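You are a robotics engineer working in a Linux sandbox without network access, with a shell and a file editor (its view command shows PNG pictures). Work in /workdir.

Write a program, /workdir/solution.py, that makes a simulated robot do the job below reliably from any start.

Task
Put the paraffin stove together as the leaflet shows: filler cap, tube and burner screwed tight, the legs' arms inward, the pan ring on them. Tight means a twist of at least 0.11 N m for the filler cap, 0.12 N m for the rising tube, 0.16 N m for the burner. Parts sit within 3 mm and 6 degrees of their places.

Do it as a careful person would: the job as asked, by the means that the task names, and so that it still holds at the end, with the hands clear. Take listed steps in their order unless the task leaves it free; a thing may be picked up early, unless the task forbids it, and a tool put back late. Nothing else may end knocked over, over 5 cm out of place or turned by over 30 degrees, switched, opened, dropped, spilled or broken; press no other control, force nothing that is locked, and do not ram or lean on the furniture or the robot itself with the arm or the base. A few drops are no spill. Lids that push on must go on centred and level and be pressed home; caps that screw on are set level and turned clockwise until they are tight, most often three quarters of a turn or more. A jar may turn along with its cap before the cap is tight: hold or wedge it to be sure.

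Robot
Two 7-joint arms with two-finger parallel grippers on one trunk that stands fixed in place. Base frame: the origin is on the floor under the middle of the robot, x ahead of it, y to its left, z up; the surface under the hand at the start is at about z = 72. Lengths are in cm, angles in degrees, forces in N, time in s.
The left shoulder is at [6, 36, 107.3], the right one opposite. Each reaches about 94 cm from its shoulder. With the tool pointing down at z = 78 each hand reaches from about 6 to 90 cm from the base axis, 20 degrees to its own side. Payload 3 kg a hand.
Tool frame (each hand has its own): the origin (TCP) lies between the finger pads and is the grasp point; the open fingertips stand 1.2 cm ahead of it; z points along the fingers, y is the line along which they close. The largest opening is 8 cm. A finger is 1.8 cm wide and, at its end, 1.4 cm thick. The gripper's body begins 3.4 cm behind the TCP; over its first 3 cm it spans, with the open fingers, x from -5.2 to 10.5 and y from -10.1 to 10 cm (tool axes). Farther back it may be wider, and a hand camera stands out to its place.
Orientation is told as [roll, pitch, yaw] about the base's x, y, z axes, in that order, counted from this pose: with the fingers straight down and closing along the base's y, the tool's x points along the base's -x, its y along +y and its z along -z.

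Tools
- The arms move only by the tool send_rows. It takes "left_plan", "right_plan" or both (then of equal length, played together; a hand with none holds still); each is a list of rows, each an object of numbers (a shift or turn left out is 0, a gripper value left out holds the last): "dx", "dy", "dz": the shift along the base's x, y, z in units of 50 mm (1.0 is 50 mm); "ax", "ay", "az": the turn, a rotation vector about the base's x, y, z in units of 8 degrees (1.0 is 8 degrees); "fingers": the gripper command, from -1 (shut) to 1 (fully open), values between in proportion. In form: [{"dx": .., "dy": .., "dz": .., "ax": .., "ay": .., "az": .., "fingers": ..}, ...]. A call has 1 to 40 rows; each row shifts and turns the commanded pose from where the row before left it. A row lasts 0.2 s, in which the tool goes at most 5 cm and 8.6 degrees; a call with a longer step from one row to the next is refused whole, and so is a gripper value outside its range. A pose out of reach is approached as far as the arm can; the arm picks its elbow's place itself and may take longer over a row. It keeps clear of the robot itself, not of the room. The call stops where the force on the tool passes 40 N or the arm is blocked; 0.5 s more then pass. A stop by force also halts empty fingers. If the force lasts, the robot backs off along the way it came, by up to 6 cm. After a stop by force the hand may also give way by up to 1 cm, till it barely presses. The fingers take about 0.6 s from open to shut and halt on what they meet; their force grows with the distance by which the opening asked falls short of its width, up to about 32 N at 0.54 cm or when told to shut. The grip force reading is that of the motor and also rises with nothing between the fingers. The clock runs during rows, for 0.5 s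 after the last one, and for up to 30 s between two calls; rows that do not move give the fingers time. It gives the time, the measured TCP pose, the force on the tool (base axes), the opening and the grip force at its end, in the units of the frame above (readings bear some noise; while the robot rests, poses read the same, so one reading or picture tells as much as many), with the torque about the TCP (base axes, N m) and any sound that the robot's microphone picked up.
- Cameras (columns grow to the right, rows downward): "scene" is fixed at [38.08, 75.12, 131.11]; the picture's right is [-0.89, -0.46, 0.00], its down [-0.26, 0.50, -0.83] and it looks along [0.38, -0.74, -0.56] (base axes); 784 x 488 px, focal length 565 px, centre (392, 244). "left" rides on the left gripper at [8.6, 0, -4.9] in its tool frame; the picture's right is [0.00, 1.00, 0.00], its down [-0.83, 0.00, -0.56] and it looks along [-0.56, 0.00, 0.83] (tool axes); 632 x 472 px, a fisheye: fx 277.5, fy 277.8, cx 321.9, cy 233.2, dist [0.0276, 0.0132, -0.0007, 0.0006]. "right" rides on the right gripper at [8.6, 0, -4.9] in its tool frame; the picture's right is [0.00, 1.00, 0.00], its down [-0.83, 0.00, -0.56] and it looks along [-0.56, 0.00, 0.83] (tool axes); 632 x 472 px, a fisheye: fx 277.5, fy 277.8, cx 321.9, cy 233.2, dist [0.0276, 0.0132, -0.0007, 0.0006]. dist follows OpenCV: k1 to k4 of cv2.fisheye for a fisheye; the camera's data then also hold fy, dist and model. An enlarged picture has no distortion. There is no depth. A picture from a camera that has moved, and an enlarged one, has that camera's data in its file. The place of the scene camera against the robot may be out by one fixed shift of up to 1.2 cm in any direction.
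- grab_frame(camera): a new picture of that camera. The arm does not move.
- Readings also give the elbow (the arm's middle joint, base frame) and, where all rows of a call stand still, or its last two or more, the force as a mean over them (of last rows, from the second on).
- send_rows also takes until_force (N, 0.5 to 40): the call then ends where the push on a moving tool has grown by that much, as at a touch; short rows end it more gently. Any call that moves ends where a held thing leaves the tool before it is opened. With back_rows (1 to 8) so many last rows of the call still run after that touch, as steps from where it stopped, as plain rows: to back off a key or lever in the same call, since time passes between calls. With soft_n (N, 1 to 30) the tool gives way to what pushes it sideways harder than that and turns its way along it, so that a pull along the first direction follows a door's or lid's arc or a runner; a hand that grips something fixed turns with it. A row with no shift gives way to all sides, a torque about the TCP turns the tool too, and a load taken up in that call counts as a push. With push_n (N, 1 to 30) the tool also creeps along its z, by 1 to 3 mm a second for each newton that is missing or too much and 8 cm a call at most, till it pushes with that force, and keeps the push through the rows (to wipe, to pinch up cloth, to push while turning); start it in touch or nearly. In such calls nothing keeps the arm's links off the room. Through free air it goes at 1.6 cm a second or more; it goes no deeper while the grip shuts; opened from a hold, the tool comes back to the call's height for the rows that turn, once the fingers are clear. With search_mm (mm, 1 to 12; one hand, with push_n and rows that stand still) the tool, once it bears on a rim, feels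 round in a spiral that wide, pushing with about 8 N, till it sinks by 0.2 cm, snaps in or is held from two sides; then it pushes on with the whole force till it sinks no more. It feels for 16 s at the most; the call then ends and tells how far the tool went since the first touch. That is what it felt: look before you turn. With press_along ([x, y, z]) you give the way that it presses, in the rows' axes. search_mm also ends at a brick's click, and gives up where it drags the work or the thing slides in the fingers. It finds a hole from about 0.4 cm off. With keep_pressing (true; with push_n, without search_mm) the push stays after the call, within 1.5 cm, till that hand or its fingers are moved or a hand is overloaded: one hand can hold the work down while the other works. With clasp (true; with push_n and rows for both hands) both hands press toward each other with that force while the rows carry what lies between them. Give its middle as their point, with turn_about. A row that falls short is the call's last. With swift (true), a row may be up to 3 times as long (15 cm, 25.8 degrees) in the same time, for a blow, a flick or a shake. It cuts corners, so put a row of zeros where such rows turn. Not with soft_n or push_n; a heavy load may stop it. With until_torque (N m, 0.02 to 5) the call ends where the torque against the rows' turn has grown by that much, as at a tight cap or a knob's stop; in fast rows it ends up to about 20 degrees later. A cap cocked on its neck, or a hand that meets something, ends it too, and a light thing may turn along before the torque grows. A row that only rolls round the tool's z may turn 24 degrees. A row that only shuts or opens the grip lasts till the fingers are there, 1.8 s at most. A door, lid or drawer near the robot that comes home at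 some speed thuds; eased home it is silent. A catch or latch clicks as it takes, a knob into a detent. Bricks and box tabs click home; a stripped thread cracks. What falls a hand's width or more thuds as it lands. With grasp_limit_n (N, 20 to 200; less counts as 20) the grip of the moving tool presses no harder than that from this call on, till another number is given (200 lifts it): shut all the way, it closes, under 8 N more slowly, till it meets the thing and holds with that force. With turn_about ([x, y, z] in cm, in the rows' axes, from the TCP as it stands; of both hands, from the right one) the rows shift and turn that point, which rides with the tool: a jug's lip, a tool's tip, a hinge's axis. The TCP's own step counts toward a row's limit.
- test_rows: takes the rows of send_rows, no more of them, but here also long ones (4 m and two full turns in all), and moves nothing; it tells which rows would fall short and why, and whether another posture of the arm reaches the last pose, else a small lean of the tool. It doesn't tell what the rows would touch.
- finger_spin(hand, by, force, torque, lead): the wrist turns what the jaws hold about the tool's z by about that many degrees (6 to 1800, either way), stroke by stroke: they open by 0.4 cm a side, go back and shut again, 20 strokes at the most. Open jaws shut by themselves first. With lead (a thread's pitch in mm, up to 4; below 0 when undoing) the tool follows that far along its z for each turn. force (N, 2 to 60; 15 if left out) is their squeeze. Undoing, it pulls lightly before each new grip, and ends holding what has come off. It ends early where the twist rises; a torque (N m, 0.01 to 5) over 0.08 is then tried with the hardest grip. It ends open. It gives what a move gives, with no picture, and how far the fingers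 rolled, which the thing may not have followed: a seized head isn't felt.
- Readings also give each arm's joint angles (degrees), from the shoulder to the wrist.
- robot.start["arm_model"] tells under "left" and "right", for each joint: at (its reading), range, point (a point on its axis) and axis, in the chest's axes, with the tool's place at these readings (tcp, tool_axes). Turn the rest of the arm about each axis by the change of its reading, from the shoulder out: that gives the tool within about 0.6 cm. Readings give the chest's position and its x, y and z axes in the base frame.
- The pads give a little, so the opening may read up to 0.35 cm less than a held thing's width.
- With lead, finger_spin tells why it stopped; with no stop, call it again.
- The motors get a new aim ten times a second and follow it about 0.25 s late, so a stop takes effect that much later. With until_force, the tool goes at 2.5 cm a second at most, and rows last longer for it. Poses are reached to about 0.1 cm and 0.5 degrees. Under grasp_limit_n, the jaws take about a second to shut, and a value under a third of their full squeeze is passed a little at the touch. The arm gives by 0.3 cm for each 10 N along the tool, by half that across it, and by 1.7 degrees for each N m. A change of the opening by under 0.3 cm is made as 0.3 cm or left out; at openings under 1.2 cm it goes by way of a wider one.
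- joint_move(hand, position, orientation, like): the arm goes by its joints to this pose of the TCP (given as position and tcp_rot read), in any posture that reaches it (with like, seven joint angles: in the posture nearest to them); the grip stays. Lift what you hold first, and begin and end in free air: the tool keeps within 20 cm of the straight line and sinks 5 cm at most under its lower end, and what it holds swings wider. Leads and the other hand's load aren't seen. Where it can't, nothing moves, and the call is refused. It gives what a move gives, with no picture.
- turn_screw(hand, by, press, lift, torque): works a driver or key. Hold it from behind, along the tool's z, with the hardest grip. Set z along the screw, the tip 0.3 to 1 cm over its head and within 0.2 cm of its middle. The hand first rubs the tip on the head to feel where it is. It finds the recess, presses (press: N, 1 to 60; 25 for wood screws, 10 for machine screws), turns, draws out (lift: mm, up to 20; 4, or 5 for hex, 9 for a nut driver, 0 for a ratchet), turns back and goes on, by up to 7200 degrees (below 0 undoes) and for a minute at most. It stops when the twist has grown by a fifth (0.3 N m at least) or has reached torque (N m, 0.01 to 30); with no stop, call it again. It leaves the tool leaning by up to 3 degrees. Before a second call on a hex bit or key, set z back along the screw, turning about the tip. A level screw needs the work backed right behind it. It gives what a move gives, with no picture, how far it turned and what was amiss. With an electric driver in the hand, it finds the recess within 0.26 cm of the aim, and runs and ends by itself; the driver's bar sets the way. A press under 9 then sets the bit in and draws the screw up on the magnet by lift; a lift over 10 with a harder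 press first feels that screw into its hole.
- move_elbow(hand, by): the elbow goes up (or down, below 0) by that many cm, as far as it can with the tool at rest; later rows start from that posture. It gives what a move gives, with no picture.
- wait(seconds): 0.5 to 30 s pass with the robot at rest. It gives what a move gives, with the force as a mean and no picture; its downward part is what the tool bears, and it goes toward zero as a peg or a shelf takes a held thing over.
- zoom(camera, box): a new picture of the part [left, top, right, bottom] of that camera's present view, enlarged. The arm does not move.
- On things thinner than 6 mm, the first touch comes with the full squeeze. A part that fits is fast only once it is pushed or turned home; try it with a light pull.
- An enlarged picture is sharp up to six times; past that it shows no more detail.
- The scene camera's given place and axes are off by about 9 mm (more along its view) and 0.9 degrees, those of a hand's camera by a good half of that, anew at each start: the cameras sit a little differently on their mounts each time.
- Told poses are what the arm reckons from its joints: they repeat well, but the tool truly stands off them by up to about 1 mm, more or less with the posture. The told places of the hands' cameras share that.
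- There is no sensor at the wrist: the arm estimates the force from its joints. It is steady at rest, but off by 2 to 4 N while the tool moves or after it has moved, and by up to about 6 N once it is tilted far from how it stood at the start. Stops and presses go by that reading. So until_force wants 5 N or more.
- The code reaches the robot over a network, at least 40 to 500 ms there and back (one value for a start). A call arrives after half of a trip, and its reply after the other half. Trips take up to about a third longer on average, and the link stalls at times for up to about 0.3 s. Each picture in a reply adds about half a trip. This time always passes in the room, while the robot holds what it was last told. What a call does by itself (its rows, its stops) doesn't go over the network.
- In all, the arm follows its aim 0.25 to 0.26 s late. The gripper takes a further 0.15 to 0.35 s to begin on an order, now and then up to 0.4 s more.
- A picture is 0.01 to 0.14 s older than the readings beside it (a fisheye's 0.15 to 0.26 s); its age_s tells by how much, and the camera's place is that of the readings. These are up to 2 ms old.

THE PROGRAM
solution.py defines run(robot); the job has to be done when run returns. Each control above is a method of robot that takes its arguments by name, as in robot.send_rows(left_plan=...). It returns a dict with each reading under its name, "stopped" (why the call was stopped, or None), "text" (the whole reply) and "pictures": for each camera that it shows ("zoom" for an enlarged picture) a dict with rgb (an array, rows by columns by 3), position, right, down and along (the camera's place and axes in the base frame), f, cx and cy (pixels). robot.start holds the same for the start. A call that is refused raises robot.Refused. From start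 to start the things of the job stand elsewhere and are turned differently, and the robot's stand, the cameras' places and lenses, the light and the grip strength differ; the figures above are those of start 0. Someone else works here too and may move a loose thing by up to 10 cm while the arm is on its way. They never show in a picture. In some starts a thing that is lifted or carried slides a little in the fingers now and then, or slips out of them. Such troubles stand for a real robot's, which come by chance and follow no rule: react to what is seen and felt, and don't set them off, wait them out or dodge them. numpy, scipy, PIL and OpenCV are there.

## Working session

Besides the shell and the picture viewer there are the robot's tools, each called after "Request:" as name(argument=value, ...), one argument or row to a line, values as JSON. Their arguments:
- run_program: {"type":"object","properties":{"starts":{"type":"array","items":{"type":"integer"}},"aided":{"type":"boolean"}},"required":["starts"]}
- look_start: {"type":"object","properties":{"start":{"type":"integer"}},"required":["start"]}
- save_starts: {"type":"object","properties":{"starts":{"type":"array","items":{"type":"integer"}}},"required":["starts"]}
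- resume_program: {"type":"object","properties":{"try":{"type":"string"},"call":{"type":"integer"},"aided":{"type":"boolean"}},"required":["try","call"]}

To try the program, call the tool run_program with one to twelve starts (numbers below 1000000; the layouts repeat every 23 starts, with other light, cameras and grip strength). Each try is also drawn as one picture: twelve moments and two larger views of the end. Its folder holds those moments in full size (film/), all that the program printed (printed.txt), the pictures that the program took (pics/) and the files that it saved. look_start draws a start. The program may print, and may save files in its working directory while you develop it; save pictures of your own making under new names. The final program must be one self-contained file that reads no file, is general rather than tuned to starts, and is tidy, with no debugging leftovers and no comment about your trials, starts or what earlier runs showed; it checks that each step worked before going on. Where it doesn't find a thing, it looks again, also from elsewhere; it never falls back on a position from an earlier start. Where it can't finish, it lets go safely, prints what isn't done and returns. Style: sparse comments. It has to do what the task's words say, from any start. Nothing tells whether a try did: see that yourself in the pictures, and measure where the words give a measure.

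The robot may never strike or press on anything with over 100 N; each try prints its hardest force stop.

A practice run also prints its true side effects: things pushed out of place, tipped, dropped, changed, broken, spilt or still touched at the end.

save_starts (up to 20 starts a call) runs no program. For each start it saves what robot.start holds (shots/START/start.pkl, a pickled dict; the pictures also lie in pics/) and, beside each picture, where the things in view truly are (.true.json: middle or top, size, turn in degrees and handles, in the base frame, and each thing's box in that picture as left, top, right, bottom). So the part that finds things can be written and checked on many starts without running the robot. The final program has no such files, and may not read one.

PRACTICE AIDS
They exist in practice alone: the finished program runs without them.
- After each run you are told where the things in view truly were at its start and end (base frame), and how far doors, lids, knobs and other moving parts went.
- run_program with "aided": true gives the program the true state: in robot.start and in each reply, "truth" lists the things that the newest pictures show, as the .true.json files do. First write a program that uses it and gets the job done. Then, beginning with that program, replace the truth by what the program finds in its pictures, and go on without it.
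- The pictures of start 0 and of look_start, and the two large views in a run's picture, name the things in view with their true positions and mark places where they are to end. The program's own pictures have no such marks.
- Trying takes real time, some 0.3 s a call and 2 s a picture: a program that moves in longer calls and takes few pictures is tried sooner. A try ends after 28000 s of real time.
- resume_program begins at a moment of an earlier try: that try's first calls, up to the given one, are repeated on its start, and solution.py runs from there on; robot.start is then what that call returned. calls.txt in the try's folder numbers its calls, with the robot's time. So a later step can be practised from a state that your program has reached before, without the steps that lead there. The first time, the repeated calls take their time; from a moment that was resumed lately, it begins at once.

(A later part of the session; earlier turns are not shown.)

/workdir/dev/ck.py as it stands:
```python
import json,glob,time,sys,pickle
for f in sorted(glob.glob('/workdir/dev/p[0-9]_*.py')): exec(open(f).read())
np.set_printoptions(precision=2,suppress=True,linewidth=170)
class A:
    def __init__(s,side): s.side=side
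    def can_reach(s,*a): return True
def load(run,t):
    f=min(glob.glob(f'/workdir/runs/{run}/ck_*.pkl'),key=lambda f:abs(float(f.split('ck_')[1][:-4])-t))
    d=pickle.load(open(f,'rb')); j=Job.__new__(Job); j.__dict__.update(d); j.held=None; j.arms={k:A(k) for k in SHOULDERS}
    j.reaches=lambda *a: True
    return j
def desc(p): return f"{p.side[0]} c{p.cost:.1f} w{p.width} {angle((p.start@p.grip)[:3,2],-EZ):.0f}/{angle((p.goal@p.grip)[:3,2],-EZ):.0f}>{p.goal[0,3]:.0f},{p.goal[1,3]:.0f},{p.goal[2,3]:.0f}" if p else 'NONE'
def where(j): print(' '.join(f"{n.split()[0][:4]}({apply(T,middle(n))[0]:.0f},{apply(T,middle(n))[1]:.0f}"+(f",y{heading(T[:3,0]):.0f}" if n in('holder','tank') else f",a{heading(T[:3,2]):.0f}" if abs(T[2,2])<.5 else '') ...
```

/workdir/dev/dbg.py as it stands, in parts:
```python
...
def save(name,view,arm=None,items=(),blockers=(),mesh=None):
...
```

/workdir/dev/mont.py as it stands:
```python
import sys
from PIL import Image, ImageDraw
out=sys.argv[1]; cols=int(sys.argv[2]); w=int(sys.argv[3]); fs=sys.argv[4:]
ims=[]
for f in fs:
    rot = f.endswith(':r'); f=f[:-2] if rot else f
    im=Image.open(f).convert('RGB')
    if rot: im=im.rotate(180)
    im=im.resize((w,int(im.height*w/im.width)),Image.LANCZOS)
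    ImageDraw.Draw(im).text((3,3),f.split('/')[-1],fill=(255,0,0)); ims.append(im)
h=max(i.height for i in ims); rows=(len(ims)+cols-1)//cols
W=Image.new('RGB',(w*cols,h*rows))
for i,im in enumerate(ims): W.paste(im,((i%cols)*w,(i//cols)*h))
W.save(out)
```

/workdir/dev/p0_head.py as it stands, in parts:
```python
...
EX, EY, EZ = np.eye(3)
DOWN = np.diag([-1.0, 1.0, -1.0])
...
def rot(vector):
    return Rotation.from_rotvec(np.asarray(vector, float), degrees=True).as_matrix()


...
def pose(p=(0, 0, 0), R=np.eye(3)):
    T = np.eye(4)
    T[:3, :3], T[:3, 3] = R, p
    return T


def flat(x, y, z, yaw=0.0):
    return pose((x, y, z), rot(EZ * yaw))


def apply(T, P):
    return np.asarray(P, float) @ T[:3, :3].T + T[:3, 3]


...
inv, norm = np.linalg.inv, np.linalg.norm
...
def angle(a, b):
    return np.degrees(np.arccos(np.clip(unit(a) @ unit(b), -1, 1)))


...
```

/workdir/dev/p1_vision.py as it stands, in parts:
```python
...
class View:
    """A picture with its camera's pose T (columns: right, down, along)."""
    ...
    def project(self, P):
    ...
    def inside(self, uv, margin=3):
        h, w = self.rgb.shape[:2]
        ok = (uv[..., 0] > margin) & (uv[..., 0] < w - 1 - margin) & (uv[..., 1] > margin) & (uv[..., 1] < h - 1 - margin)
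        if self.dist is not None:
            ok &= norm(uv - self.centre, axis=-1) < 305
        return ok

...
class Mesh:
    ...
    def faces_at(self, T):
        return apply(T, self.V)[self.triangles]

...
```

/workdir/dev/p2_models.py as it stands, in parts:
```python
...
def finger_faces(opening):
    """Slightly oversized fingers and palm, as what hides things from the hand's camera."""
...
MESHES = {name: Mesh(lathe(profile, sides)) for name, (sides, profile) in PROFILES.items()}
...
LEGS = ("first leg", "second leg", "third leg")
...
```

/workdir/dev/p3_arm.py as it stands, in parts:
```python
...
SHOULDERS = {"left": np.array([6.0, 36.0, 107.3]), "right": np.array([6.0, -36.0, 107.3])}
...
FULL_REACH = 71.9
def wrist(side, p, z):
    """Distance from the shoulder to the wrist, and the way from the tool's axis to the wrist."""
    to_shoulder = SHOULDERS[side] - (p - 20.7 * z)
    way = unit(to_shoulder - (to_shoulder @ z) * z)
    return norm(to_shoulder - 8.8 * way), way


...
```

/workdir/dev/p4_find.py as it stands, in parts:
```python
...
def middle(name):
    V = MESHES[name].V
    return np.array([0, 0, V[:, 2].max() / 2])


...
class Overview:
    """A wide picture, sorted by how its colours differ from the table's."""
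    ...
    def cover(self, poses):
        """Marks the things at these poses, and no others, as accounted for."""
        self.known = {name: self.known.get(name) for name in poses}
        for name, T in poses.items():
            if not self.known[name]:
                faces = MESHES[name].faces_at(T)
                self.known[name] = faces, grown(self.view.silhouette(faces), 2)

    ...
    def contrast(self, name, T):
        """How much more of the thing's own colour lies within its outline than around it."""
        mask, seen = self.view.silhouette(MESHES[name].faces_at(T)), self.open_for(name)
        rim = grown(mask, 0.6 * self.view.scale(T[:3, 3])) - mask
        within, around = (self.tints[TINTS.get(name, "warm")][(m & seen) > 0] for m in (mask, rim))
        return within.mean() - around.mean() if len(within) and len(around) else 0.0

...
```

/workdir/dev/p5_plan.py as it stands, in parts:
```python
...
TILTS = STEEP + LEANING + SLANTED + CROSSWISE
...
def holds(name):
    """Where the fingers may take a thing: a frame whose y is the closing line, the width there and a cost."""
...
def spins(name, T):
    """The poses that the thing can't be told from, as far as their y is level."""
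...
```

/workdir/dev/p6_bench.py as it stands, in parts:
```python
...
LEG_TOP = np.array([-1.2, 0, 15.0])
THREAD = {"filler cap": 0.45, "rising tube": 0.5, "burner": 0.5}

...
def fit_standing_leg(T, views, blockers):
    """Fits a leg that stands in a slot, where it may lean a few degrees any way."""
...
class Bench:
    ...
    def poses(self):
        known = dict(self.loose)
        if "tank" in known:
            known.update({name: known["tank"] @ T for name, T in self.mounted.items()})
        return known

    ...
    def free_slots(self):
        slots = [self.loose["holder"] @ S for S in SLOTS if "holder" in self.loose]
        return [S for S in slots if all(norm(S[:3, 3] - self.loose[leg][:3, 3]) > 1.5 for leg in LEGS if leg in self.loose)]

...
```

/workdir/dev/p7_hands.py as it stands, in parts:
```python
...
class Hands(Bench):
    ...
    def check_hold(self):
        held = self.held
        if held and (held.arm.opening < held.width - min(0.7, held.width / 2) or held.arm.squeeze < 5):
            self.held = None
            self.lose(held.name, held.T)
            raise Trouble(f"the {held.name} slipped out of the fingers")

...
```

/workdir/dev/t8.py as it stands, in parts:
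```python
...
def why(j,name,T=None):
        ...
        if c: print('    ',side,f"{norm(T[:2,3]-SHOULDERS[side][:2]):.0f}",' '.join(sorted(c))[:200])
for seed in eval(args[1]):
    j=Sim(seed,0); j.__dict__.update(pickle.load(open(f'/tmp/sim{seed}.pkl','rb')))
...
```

View /workdir/runs/046_start56/film.png

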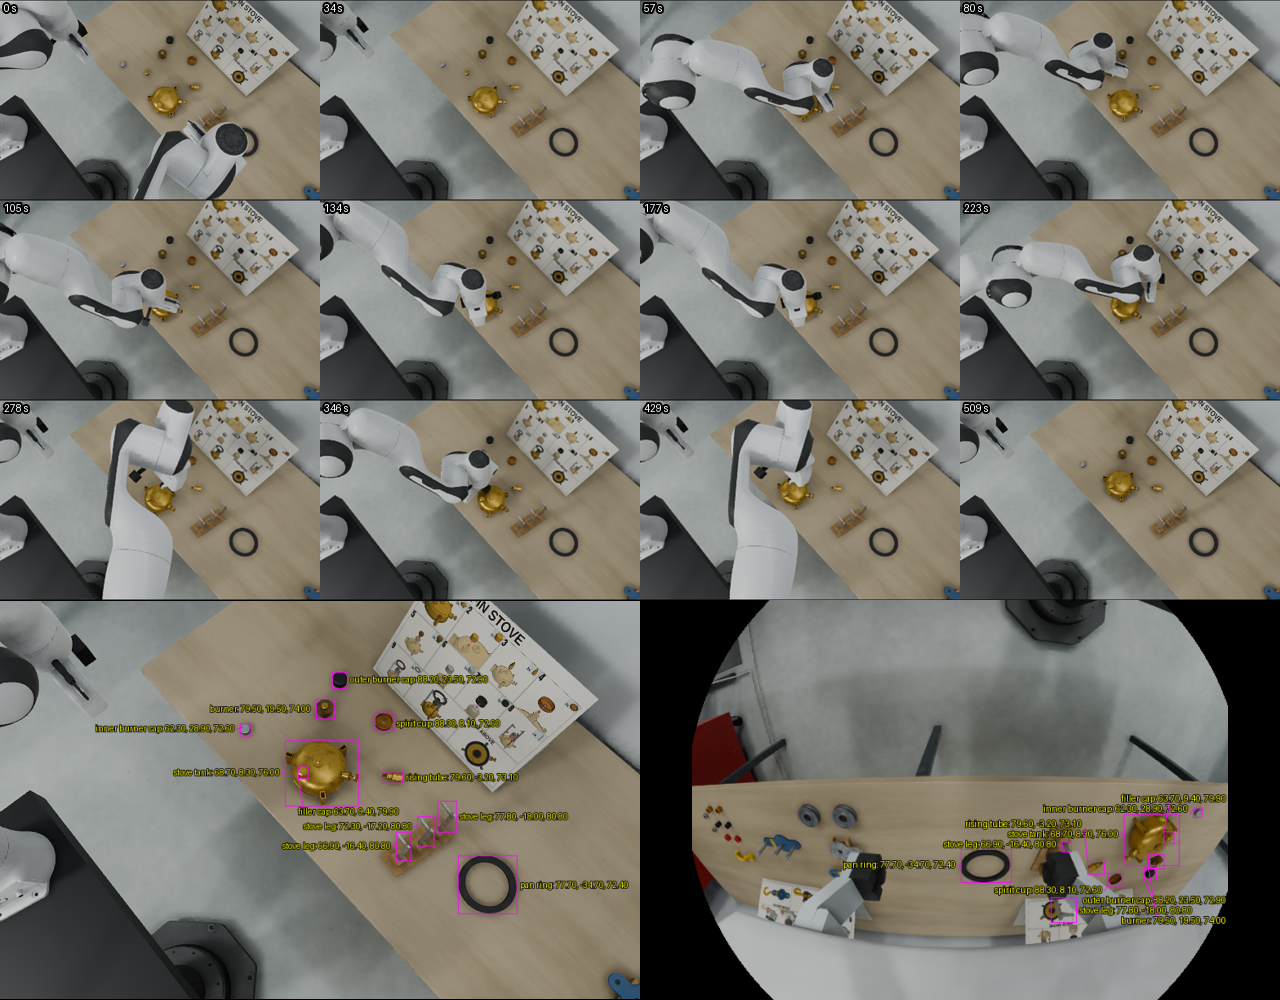

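```bash
cd /workdir/dev; cat > t10.py <<'E'
import sys; sys.argv=sys.argv[:1]
exec(open('t8.py').read().split('for seed in')[0].split('\n',1)[1].replace("sp>1.2","sp>0.5"))
for t in (202.9,244.2,495):
    j=load('046_start56',t); where(j); why(j,'rising tube')
    T=j.loose['rising tube']
    for side in SHOULDERS:
        print(side,[ (round(angle((S@g)[:3,2],-EZ)), round(FULL_REACH-wrist(side,(S@g)[:3,3],(S@g)[:3,2])[0],1)) for hold,w,_ in holds('rising tube')[:1] for S in spins('rising tube',T)[:1] for tilt in TILTS for g in [hold@pose(R=rot(EY*tilt)@DOWN)] if (S@g)[2,2]<-.55])
E
python3 t10.py
```

```text
oute(88,24) burn(80,20) inne(62,29) spir(88,8) risi(80,-2,a129) tank(63,-0,y-114) hold(72,-19,y82) firs(78,-19) seco(72,-19) pan(78,-35) thir(67,-18)
     left 85 16:ok 16:roll 28:th1 38:th1 42:th1 48:th0 54:th0
     right 82 10:th0 18:th0 26:th0 31:th0 36:th0 42:th0 48:th0 52:th0
left [(54, np.float64(4.4)), (48, np.float64(4.3)), (42, np.float64(4.1)), (38, np.float64(3.8)), (28, np.float64(2.7)), (16, np.float64(0.5)), (0, np.float64(-3.8)), (16, np.float64(-9.0)), (28, np.float64(-13.3)), (42, np.float64(-18.4)), (48, np.float64(-20.5))]
right [(54, np.float64(-1.1)), (48, np.float64(-0.8)), (42, np.float64(-0.6)), (38, np.float64(-0.5)), (28, np.float64(-0.4)), (16, np.float64(-0.7)), (0, np.float64(-1.7)), (16, np.float64(-3.4)), (28, np.float64(-5.0)), (42, np.float64(-7.2)), (48, np.float64(-8.2))]
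oute(88,24) burn(80,20) inne(62,29) spir(88,8) tank(63,-0,y-114) hold(72,-19,y82) firs(78,-19) seco(72,-19) pan(78,-35) thir(67,-18) risi(80,-3,a128)
     left 86 29:roll 29:tb2 39:th1 43:th1 49:th0 55:th0
     right 81 10:th0 18:th0 26:th0 31:th0 36:th0 42:th0 48:th0 52:th1
left [(55, np.float64(3.7)), (49, np.float64(3.6)), (43, np.float64(3.4)), (39, np.float64(3.1)), (29, np.float64(2.0)), (17, np.float64(-0.1)), (1, np.float64(-4.3)), (15, np.float64(-9.5)), (27, np.float64(-13.8)), (41, np.float64(-18.8)), (47, np.float64(-21.0))]
right [(55, np.float64(-0.9)), (49, np.float64(-0.5)), (43, np.float64(-0.3)), (39, np.float64(-0.1)), (29, np.float64(-0.1)), (17, np.float64(-0.3)), (1, np.float64(-1.3)), (15, np.float64(-2.9)), (27, np.float64(-4.4)), (41, np.float64(-6.6)), (47, np.float64(-7.6))]
oute(88,24) burn(80,20) inne(62,29) spir(88,8) tank(68,9,y-94) hold(72,-19,y82) firs(78,-19) seco(72,-19) pan(78,-35) thir(67,-18) risi(80,-3,a128)
     left 86 29:th2 29:th3 39:th0 43:th0 49:th0 55:th0
     right 81 10:th0 18:th0 26:th0 31:th0 36:th0 42:th0 48:th0 52:th1
left [(55, np.float64(3.7)), (49, np.float64(3.6)), (43, np.float64(3.4)), (39, np.float64(3.1)), (29, np.float64(2.0)), (17, np.float64(-0.1)), (1, np.float64(-4.3)), (15, np.float64(-9.5)), (27, np.float64(-13.8)), (41, np.float64(-18.8)), (47, np.float64(-21.0))]
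right [(55, np.float64(-0.9)), (49, np.float64(-0.5)), (43, np.float64(-0.3)), (39, np.float64(-0.1)), (29, np.float64(-0.1)), (17, np.float64(-0.3)), (1, np.float64(-1.3)), (15, np.float64(-2.9)), (27, np.float64(-4.4)), (41, np.float64(-6.6)), (47, np.float64(-7.6))]
```

```bash
cd /workdir/runs/046_start52; ls pics | wc -l; ls pics | tail -150 | grep png | tr '\n' ' ' | cut -c1-900; awk '$2>900 && $2<1060' calls.txt | awk '{printf "%s:%s:%s ",$1,$2,substr($4,1,2)}'
```

```text
1258
897_zoom.png 898_zoom.png 899_zoom.png 900_zoom.png 901_zoom.png 902_zoom.png 903_zoom.png 904_zoom.png 907_zoom.png 908_zoom.png 909_zoom.png 912_zoom.png 913_zoom.png 914_zoom.png 915_zoom.png 916_zoom.png 919_zoom.png 920_zoom.png 921_zoom.png 922_zoom.png 923_zoom.png 924_zoom.png 925_zoom.png 927_zoom.png 928_zoom.png 929_zoom.png 930_zoom.png 931_zoom.png 932_zoom.png 933_zoom.png 934_zoom.png 937_zoom.png 938_zoom.png 943_zoom.png 946_zoom.png 947_zoom.png 950_zoom.png 951_zoom.png 952_zoom.png 953_zoom.png 954_zoom.png 955_zoom.png 956_zoom.png 957_zoom.png 959_zoom.png 960_zoom.png 961_zoom.png 962_zoom.png 963_zoom.png 964_zoom.png 965_zoom.png 966_zoom.png 967_zoom.png 968_zoom.png 970_zoom.png 971_zoom.png 972_zoom.png 973_zoom.png 974_zoom.png 975_zoom.png 976_zoom.png 977_zoom.png 978_zoom.png 982_zoom.png 983_zoom.png 984_zoom.png 986_zoom.png 987_zoom.png 988_zoom.png 989
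608:900.9:se 609:901.1:zo 610:901.8:te 611:903.4:se 612:905.1:se 613:906.6:se 614:906.8:zo 615:907.3:zo 616:908.1:zo 617:908.5:zo 618:909.4:zo 619:909.8:zo 620:910.8:zo 621:911.1:zo 622:916.3:se 623:916.5:zo 624:917.0:zo 625:917.9:zo 626:918.2:zo 627:919.2:zo 628:919.6:zo 629:919.9:zo 630:920.2:zo 631:923.4:zo 632:926.7:se 633:926.9:zo 634:927.5:zo 635:928.3:zo 636:928.7:zo 637:929.6:zo 638:930.0:zo 639:931.0:zo 640:931.3:zo 641:935.5:zo 642:937.7:se 643:937.9:zo 644:938.4:zo 645:939.2:zo 646:939.6:zo 647:940.5:zo 648:940.8:zo 649:941.9:zo 650:942.2:zo 651:946.7:se 652:946.9:zo 653:947.4:zo 654:948.2:zo 655:948.6:zo 656:949.4:zo 657:949.7:zo 658:950.1:zo 659:950.4:zo 660:953.8:zo 661:957.1:se 662:957.3:zo 663:957.8:zo 664:958.6:zo 665:958.9:zo 666:960.0:zo 667:960.3:zo 668:961.2:zo 669:961.6:zo 670:965.6:zo 671:969.2:se 672:970.1:se 673:973.0:se 674:973.2:zo 675:978.8:se 676:979.0:zo 677:979.4:zo 678:979.8:zo 679:980.6:zo 680:980.9:zo 681:982.0:zo 682:982.3:zo 683:985.9:zo 684:989.0:se 685:992.4:se 686:992.6:zo 687:993.1:zo 688:994.0:zo 689:994.3:zo 690:994.6:zo 691:995.0:zo 692:995.9:zo 693:996.2:zo 694:1000.3:se 695:1002.8:se 696:1003.0:zo 697:1003.4:zo 698:1006.8:zo 699:1009.9:se 700:1013.4:se 701:1013.6:zo 702:1014.1:zo 703:1014.5:zo 704:1015.5:zo 705:1015.8:zo 706:1020.4:se 707:1022.4:se 708:1022.6:zo 709:1023.0:zo 710:1023.4:zo 711:1024.2:zo 712:1024.6:zo 713:1025.5:zo 714:1025.9:zo 715:1031.6:se 716:1031.8:zo 717:1032.3:zo 718:1033.5:zo 719:1033.9:zo 720:1035.0:zo 721:1035.3:zo 722:1036.1:zo 723:1036.4:zo 724:1045.7:se 725:1049.6:se 726:1049.8:zo 727:1050.4:zo 728:1051.6:te 729:1052.5:se 730:1054.6:se 731:1054.8:zo 732:1057.2:se 733:1057.4:zo 734:1057.8:zo 
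```

```bash
cd /workdir/runs/046_start52; cat pics/897_zoom.json | head -c 1500; echo; python3 - <<'E'
import json,glob
out=[]
for f in sorted(glob.glob('pics/*_zoom.json'),key=lambda f:int(f.split('/')[1].split('_')[0])):
    d=json.load(open(f)); n=int(f.split('/')[1].split('_')[0])
    if n>380 and n<520 and d['f']<700: out.append((n,round(d['f']),[round(x) for x in d['position']]))
print(out)
E
```

```text
{"position": [56.33, -19.05, 110.29], "right": [-0.4247, 0.9052, -0.0105], "down": [0.8242, 0.3915, 0.4093], "along": [0.3746, 0.1652, -0.9123], "f": 1032.5, "cx": -321.7, "cy": -267.7, "age_s": 0.2}
[(389, 505, [65, 7, 86]), (390, 639, [65, 7, 86]), (396, 339, [55, 9, 112]), (410, 336, [55, 9, 112]), (415, 337, [55, 10, 112]), (443, 338, [56, 23, 112]), (459, 466, [64, 6, 93]), (472, 572, [65, -4, 91]), (486, 548, [65, -4, 91]), (499, 548, [66, -6, 91]), (513, 544, [65, -4, 91])]
```

```bash
cd /workdir/runs/046_start52; python3 - <<'E'
import json,glob
out=[]
for f in sorted(glob.glob('pics/*_zoom.json'),key=lambda f:int(f.split('/')[1].split('_')[0])):
    d=json.load(open(f)); n=int(f.split('/')[1].split('_')[0])
    if n>520 and d['f']<420: out.append((n,*[round(x) for x in d['position']]))
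print(out)
E
```

```text
[(593, 55, 16, 112), (621, 66, 20, 112), (651, 54, -19, 112), (667, 54, -18, 112), (677, 56, -25, 112), (687, 56, -11, 112), (697, 54, -19, 112), (706, 56, -26, 112), (716, 57, -13, 112), (729, 58, 39, 111), (731, 56, 25, 110), (741, 56, -19, 110), (751, 58, -33, 111), (757, 62, 18, 109), (760, 62, 18, 109), (764, 62, 26, 114), (772, 56, 4, 113), (782, 63, -14, 109), (787, 54, -20, 112), (793, 54, -19, 112), (803, 56, -26, 112), (813, 56, -13, 112), (825, 64, 33, 112), (829, 61, 6, 111), (840, 64, -28, 112), (844, 54, -20, 112), (851, 54, -19, 112), (860, 56, -26, 112), (871, 56, -13, 112), (883, 58, 39, 112), (885, 57, 25, 110), (895, 56, -19, 110), (907, 58, -33, 111), (912, 62, 18, 109), (915, 62, 18, 109), (919, 62, 26, 114), (927, 56, 4, 113), (937, 63, -14, 109), (943, 54, -20, 112), (950, 54, -19, 112), (959, 56, -26, 112), (970, 56, -13, 112), (982, 64, 33, 112), (986, 61, 6, 111), (997, 64, -28, 112), (1001, 54, -20, 112), (1008, 54, -19, 112), (1017, 56, -26, 112), (1027, 56, -13, 112), (1039, 58, 39, 111), (1041, 57, 25, 110), (1050, 56, -19, 110), (1062, 58, -33, 111), (1067, 62, 18, 109), (1072, 62, 26, 114), (1080, 56, 4, 113), (1090, 63, -14, 109), (1095, 54, -19, 112), (1102, 54, -20, 112), (1112, 56, -26, 112), (1122, 57, -13, 112), (1134, 64, 33, 112), (1138, 61, 6, 111), (1148, 64, -28, 112), (1152, 54, -20, 112), (1159, 54, -19, 112), (1168, 57, -26, 112), (1180, 57, -13, 112), (1192, 59, 39, 111), (1194, 57, 25, 110), (1203, 56, -19, 110), (1213, 58, -33, 111), (1218, 62, 18, 109), (1221, 62, 18, 109), (1225, 62, 26, 114), (1233, 56, 4, 113), (1244, 63, -14, 109)]
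```

```bash
cd /workdir/runs/046_start52; python3 ../../dev/mont.py /tmp/m.png 3 430 pics/667_zoom.png pics/677_zoom.png pics/687_zoom.png pics/741_zoom.png pics/751_zoom.png pics/782_zoom.png
```

```text
(no output)
```

View /tmp/m.png

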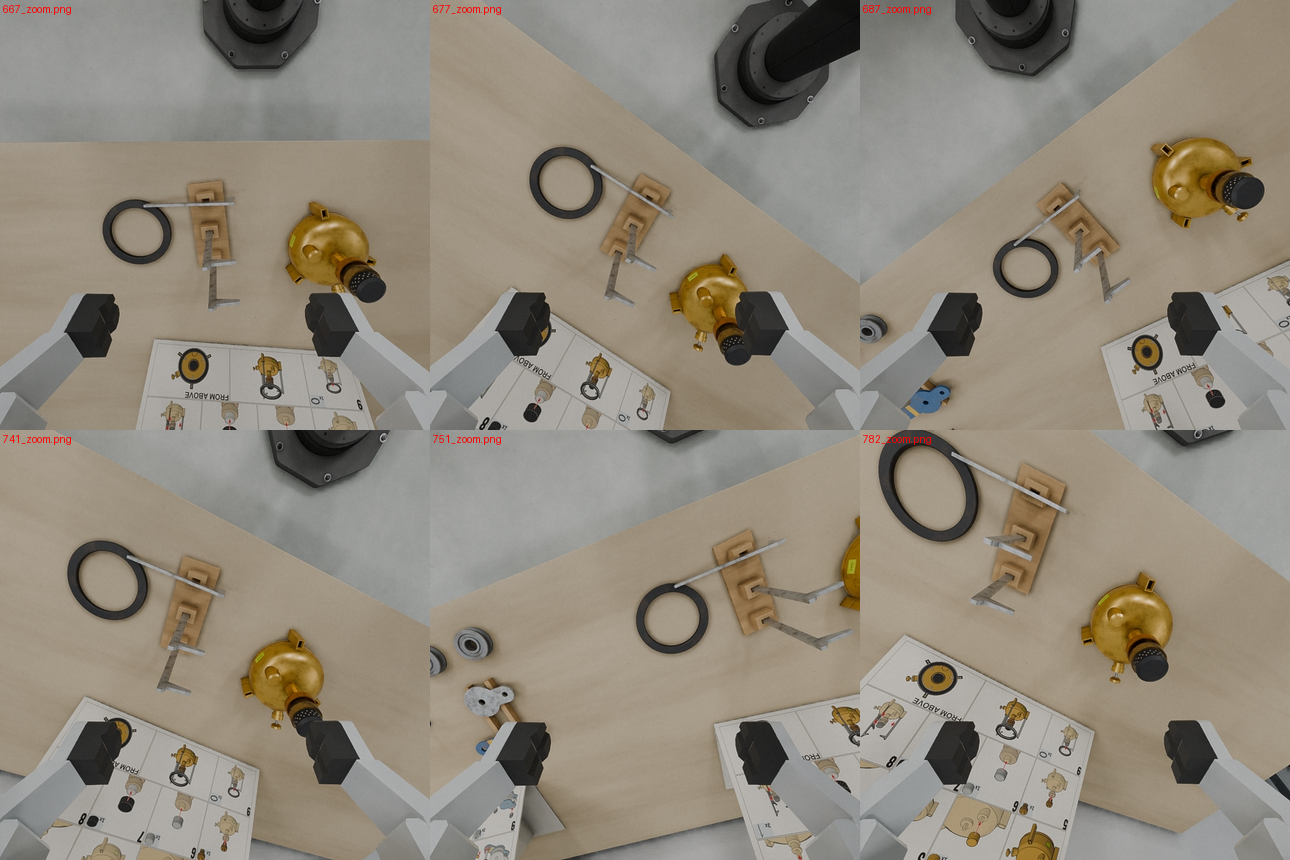

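```bash
cd /workdir/runs; for d in 0[234]*; do n=$(grep -c "slipped out" $d/printed.txt 2>/dev/null); [ "${n:-0}" -gt 0 ] && echo "$d: $(grep -o 'the [a-z]* [a-z]* slipped out\|the [a-z]* slipped out' $d/printed.txt | sed 's/the //; s/ slipped out//' | tr '\n' ',') $(grep -o 'Not done.*\|assembled' $d/printed.txt | cut -c1-40)"; done; echo; ls | wc -l
```

```text
023_start3: rising tube,inner cap,pan ring, Not done: pan ring
024_start4: filler cap,rising tube, Not done: first leg, second leg, pan rin
024_start8: filler cap, Not done: first leg, second leg, pan rin
042_start28: rising tube,rising tube,burner,second leg, assembled
046_start47: third leg,first leg, assembled
046_start52: spirit cup,third leg, Not done: first leg, second leg, third l
046_start56: rising tube, Not done: rising tube, spirit cup, burne

70
```

```bash
cd /workdir/runs/023_start3; tail -12 printed.txt | cut -c1-300; ls film; python3 ../../dev/mont.py /tmp/m.png 2 600 film/$(ls film | tail -3 | head -1) film/$(ls film | tail -1)
```

```text
[1105] second r c3 48/48>66,6,74 L0.96 S0.79 H0.95e(0,0,1)y0 d0.1/0 gap-0.10 C0.95 0.02,0.05,2
[1155] first  r c3 35/35>73,-7,73 L0.94 S0.78 H0.94e(1,0,0)y-0 d0.3/1 gap-0.08 C0.96 0.13,0.03,3 LOOSE
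TROUBLE[1179] there is no way to fit the first leg from here
[1213] tank l c1 0/0>64,3,72 L0.85
[1249] first  l c4 3/0>65,10,74 L0.75 S0.73 H0.88e(0,0,0)y-0 d0.2/1 gap0.04 C0.61 0.07,0.09,2
[1318] pan ri r c2 35/35>64,3,89 L0.91 H0.89e(0,0,-1) d0.3/17 STOP[1329] 11 (right hand): the held thing left the tool; the commanded left[-0.   0.2 -1.5]
TROUBLE[1329] stopped in row 11 (right hand): the held thing left the tool; the commanded pose is now th
TROUBLE[1329] the pan ring slipped out of the fingers C0.15 0.38,0.02,1 LOOSE -holder C0.11 0.35,0.01,1 LOOSE C0.19 0.36,-0.01,1 LOOSE C0.18 0.25,-0.02,2 LOOSE C0.14 0.40,-0.02,0 LOOSE C0.20 0.32,-0.05,3 LOOSE C0.20 0.39,-0.02,0 LOOSE C0.14 0.29,-0.00,0 LOOSE C0.18 0.35,-0.02,3 LOOSE C0.12 0.47,0.05
TROUBLE[1439] not found: pan ring C0.20 0.29,-0.06,1 LOOSE C0.20 0.24,-0.01,1 LOOSE C0.17 0.53,-0.01,2 LOOSE C0.14 0.36,0.02,1 LOOSE C0.19 0.31,-0.01,1 LOOSE
TROUBLE[1520] not found: pan ring C0.20 0.32,-0.05,1 LOOSE C0.20 0.24,0.01,1 LOOSE C0.16 0.56,-0.04,1 LOOSE C0.14 0.45,0.04,1 LOOSE C0.22 0.56,-0.01,3 LOOSE
TROUBLE[1601] not found: pan ringNot done: pan ring
TRUE leg(-1,-2,0)t2 leg(-1,-1,0)t2 leg(238,-38,-81)t90 pan(-26,74,-136)t37
00_0s.png
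01_47s.png
02_97s.png
03_159s.png
04_249s.png
05_386s.png
06_535s.png
07_698s.png
08_862s.png
09_1070s.png
10_1318s.png
11_1616s.png
```

View /tmp/m.png

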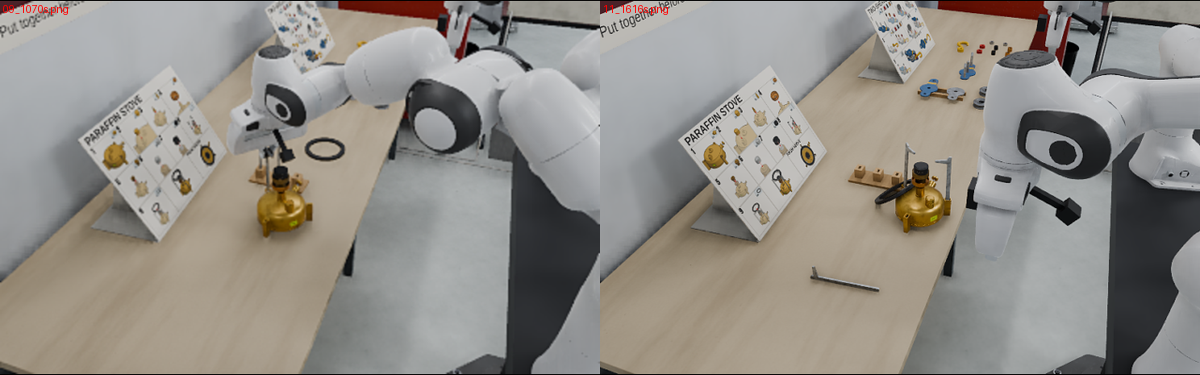

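```bash
cd /workdir/dev; cat > off.py <<'E'
exec(open('ck.py').read())
from PIL import Image
exec(open('dbg.py').read().split('def show')[0])
def pic(run,n,j=None):
    """an Overview-ready View from a saved zoom, camera corrected with the checkpoint's mount"""
    d=json.load(open(f'/workdir/runs/{run}/pics/{n:03d}_zoom.json')); d['rgb']=np.array(Image.open(f'/workdir/runs/{run}/pics/{n:03d}_zoom.png').convert('RGB'))
    return d,pose(d['position'],Rotation.from_matrix(np.column_stack([d['right'],d['down'],d['along']])).as_matrix())
NOM=pose((8.6,0,-4.9),np.column_stack([(0,1,0),(-.827,0,-.562),(-.562,0,.827)]))
def view(run,n,mounts,side):
    d,C=pic(run,n); tool=C@inv(NOM); v=View(d,tool@mounts[side][0]); v.tool=tool; return v
def mounts(run,t):
    f=min(glob.glob(f'/workdir/runs/{run}/ck_*.pkl'),key=lambda f:abs(float(f.split('ck_')[1][:-4])-t)); return pickle.load(open(f,'rb'))['arms']
E
cat > t11.py <<'E'
exec(open('off.py').read())
run='046_start52'; M=mounts(run,903); j=load(run,1049.6); where(j)
T3=j.loose.pop('third leg'); print(T3)
import os
for n in list(range(668,690))+list(range(783,787)):
    if not os.path.exists(f'/workdir/runs/{run}/pics/{n:03d}_zoom.json'): continue
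    v=view(run,n,M,'right'); S=j.free_slots()[0]
    uv=v.project(apply(S,middle('third leg')))
    if norm(uv-np.array(v.rgb.shape[1::-1])/2)>60: continue
    bl=[apply(v.tool,finger_faces(8))]+[MESHES[o].faces_at(T) for o,T in j.poses().items()]
    T,s=max((fit_standing_leg(S@flat(0,0,0,t),[v],bl) for t in (0,180)),key=second); print(n,round(s,2),v.rgb.shape,v.f)
    save(f'/tmp/f{n}',v,None,[('third leg',T)],bl)
E
python3 t11.py
```

```text
tank(71,1,y-14) hold(68,-19,y96) firs(73,-18) pan(69,-32) seco(68,-19) thir(63,-20)
[[ -0.091  -0.996   0.01   62.876]
 [  0.996  -0.091  -0.015 -19.382]
 [  0.016   0.009   1.     72.807]
 [  0.      0.      0.      1.   ]]
668 0.37 (632, 632, 3) [1136.2 1136.2]
677 0.55 (632, 632, 3) [340.9 340.9]
678 0.37 (632, 632, 3) [1135.3 1135.3]
687 0.68 (632, 632, 3) [340.8 340.8]
688 0.39 (632, 632, 3) [1141.7 1141.7]
783 0.71 (632, 632, 3) [676.5 676.5]
```

```bash
cd /workdir/dev; python3 mont.py /tmp/m.png 2 632 /tmp/f783.png /tmp/f688.png
```

```text
(no output)
```

View /tmp/m.png

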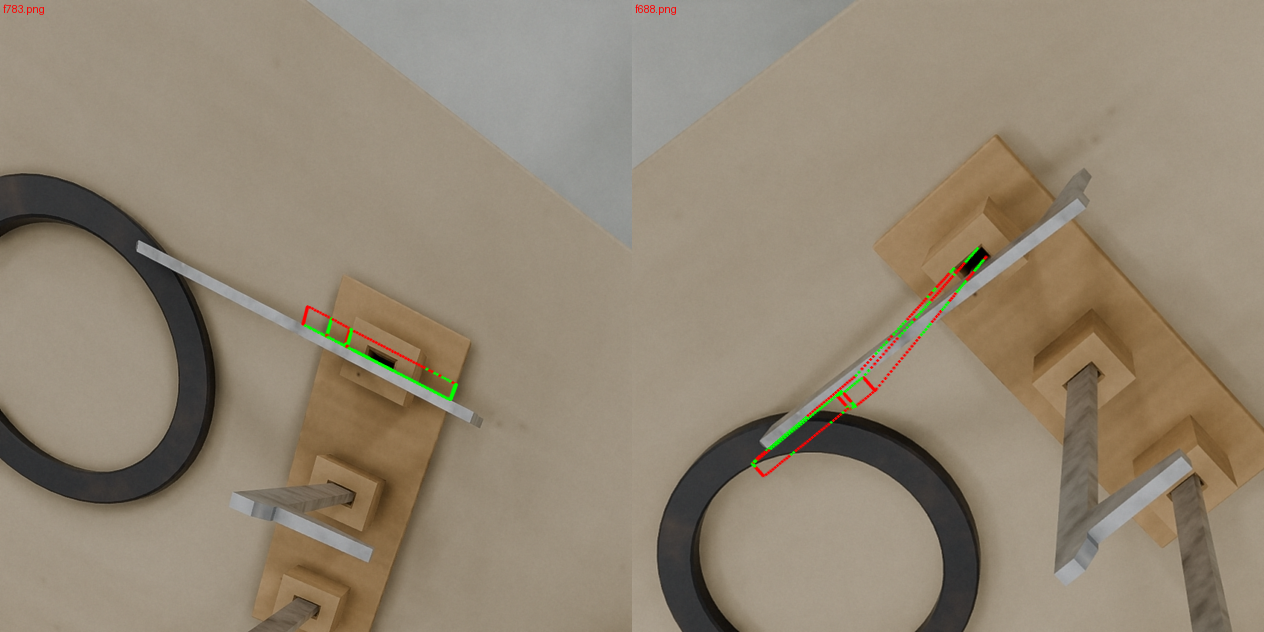

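```bash
cd /workdir/dev; cat > t12.py <<'E'
exec(open('off.py').read())
def wides(run):
    out=[]
    for f in sorted(glob.glob(f'/workdir/runs/{run}/pics/*_zoom.json'),key=lambda f:int(f.split('/')[-1].split('_')[0])):
        d=json.load(open(f))
        if d['f']<420 and d['position'][2]>100: out.append(int(f.split('/')[-1].split('_')[0]))
    return out
def over(run,n,M,j):
    d,C=pic(run,n); side='left' if (C@np.array([0,0,42,1]))[1]>-2 else 'right'
    v=view(run,n,M,side); o=Overview(v,apply(v.tool,finger_faces(8))); o.cover(j.poses()); return o
def toptint(o,T):
    P=apply(T,[(x,0,15.2) for x in np.arange(-3.2,-.6,.3)]+[(.2,0,16)]); uv=np.float32(o.view.project(P))[None]
    return cv2.remap(o.tints['cool'],uv[...,0],uv[...,1],cv2.INTER_LINEAR).mean()
if __name__=='__main__':
  for run in sorted(glob.glob('/workdir/runs/04[26]_*')):
    run=run.split('/')[-1]; ts=sorted(float(f.split('ck_')[1][:-4]) for f in glob.glob(f'/workdir/runs/{run}/ck_*.pkl'))
    j=load(run,ts[1]); M=mounts(run,ts[1]); out=[]
    for n in wides(run)[1:3]:
        o=over(run,n,M,j)
        out+=[f"{o.contrast(l,j.loose[l])*100:.0f}/{toptint(o,j.loose[l])*100:.0f}" for l in LEGS if o.view.inside(o.view.project(apply(j.loose[l],LEG_TOP)),30)]
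    print(run,' '.join(out))
  run='046_start52'; j=load(run,1049.6); o=over(run,782,mounts(run,903),j); print(o.contrast('third leg',j.loose['third leg']),toptint(o,j.loose['third leg']))
E
python3 t12.py
```

```text
042_start10 32/100 36/100 35/100 48/100 55/100 49/100
042_start11 27/100 55/100 53/100
042_start26 6/100 19/100 28/100 7/95 13/93
042_start27 33/100 56/100 62/100 7/100 62/100 41/100
042_start28 20/100 57/100 57/100 53/100 32/100
042_start29 32/100 43/100 38/100 58/100
042_start9 19/100 17/98 26/100 67/100 76/100
046_start47 53/100 49/100 70/100 17/100
046_start49 8/100 34/100 41/100 6/99 11/100
046_start52 6/98 35/100 54/100 60/100
046_start55 30/100 33/100 65/100 70/100
046_start56 12/100 41/100 32/100 44/100 56/100 53/100
046_start57 11/86 9/69 44/46
0.34725803 0.2685141
```

```bash
cd /workdir/dev; cat > t13.py <<'E'
exec(open('t12.py').read().split('if __name__')[0])
fs=[]
for run in ('046_start57','042_start26','046_start49'):
    ts=sorted(float(f.split('ck_')[1][:-4]) for f in glob.glob(f'/workdir/runs/{run}/ck_*.pkl'))
    j=load(run,ts[1]); M=mounts(run,ts[1]); o=over(run,wides(run)[1],M,j)
    t=o.tints; im=np.vstack([o.view.rgb,np.uint8(255*np.dstack([t['warm'],t['dark'],t['cool']]))]); Image.fromarray(im).save(f'/tmp/{run}.png')
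E
python3 t13.py; python3 mont.py /tmp/m.png 3 430 /tmp/046_start57.png /tmp/042_start26.png /tmp/046_start49.png
```

```text
(no output)
```

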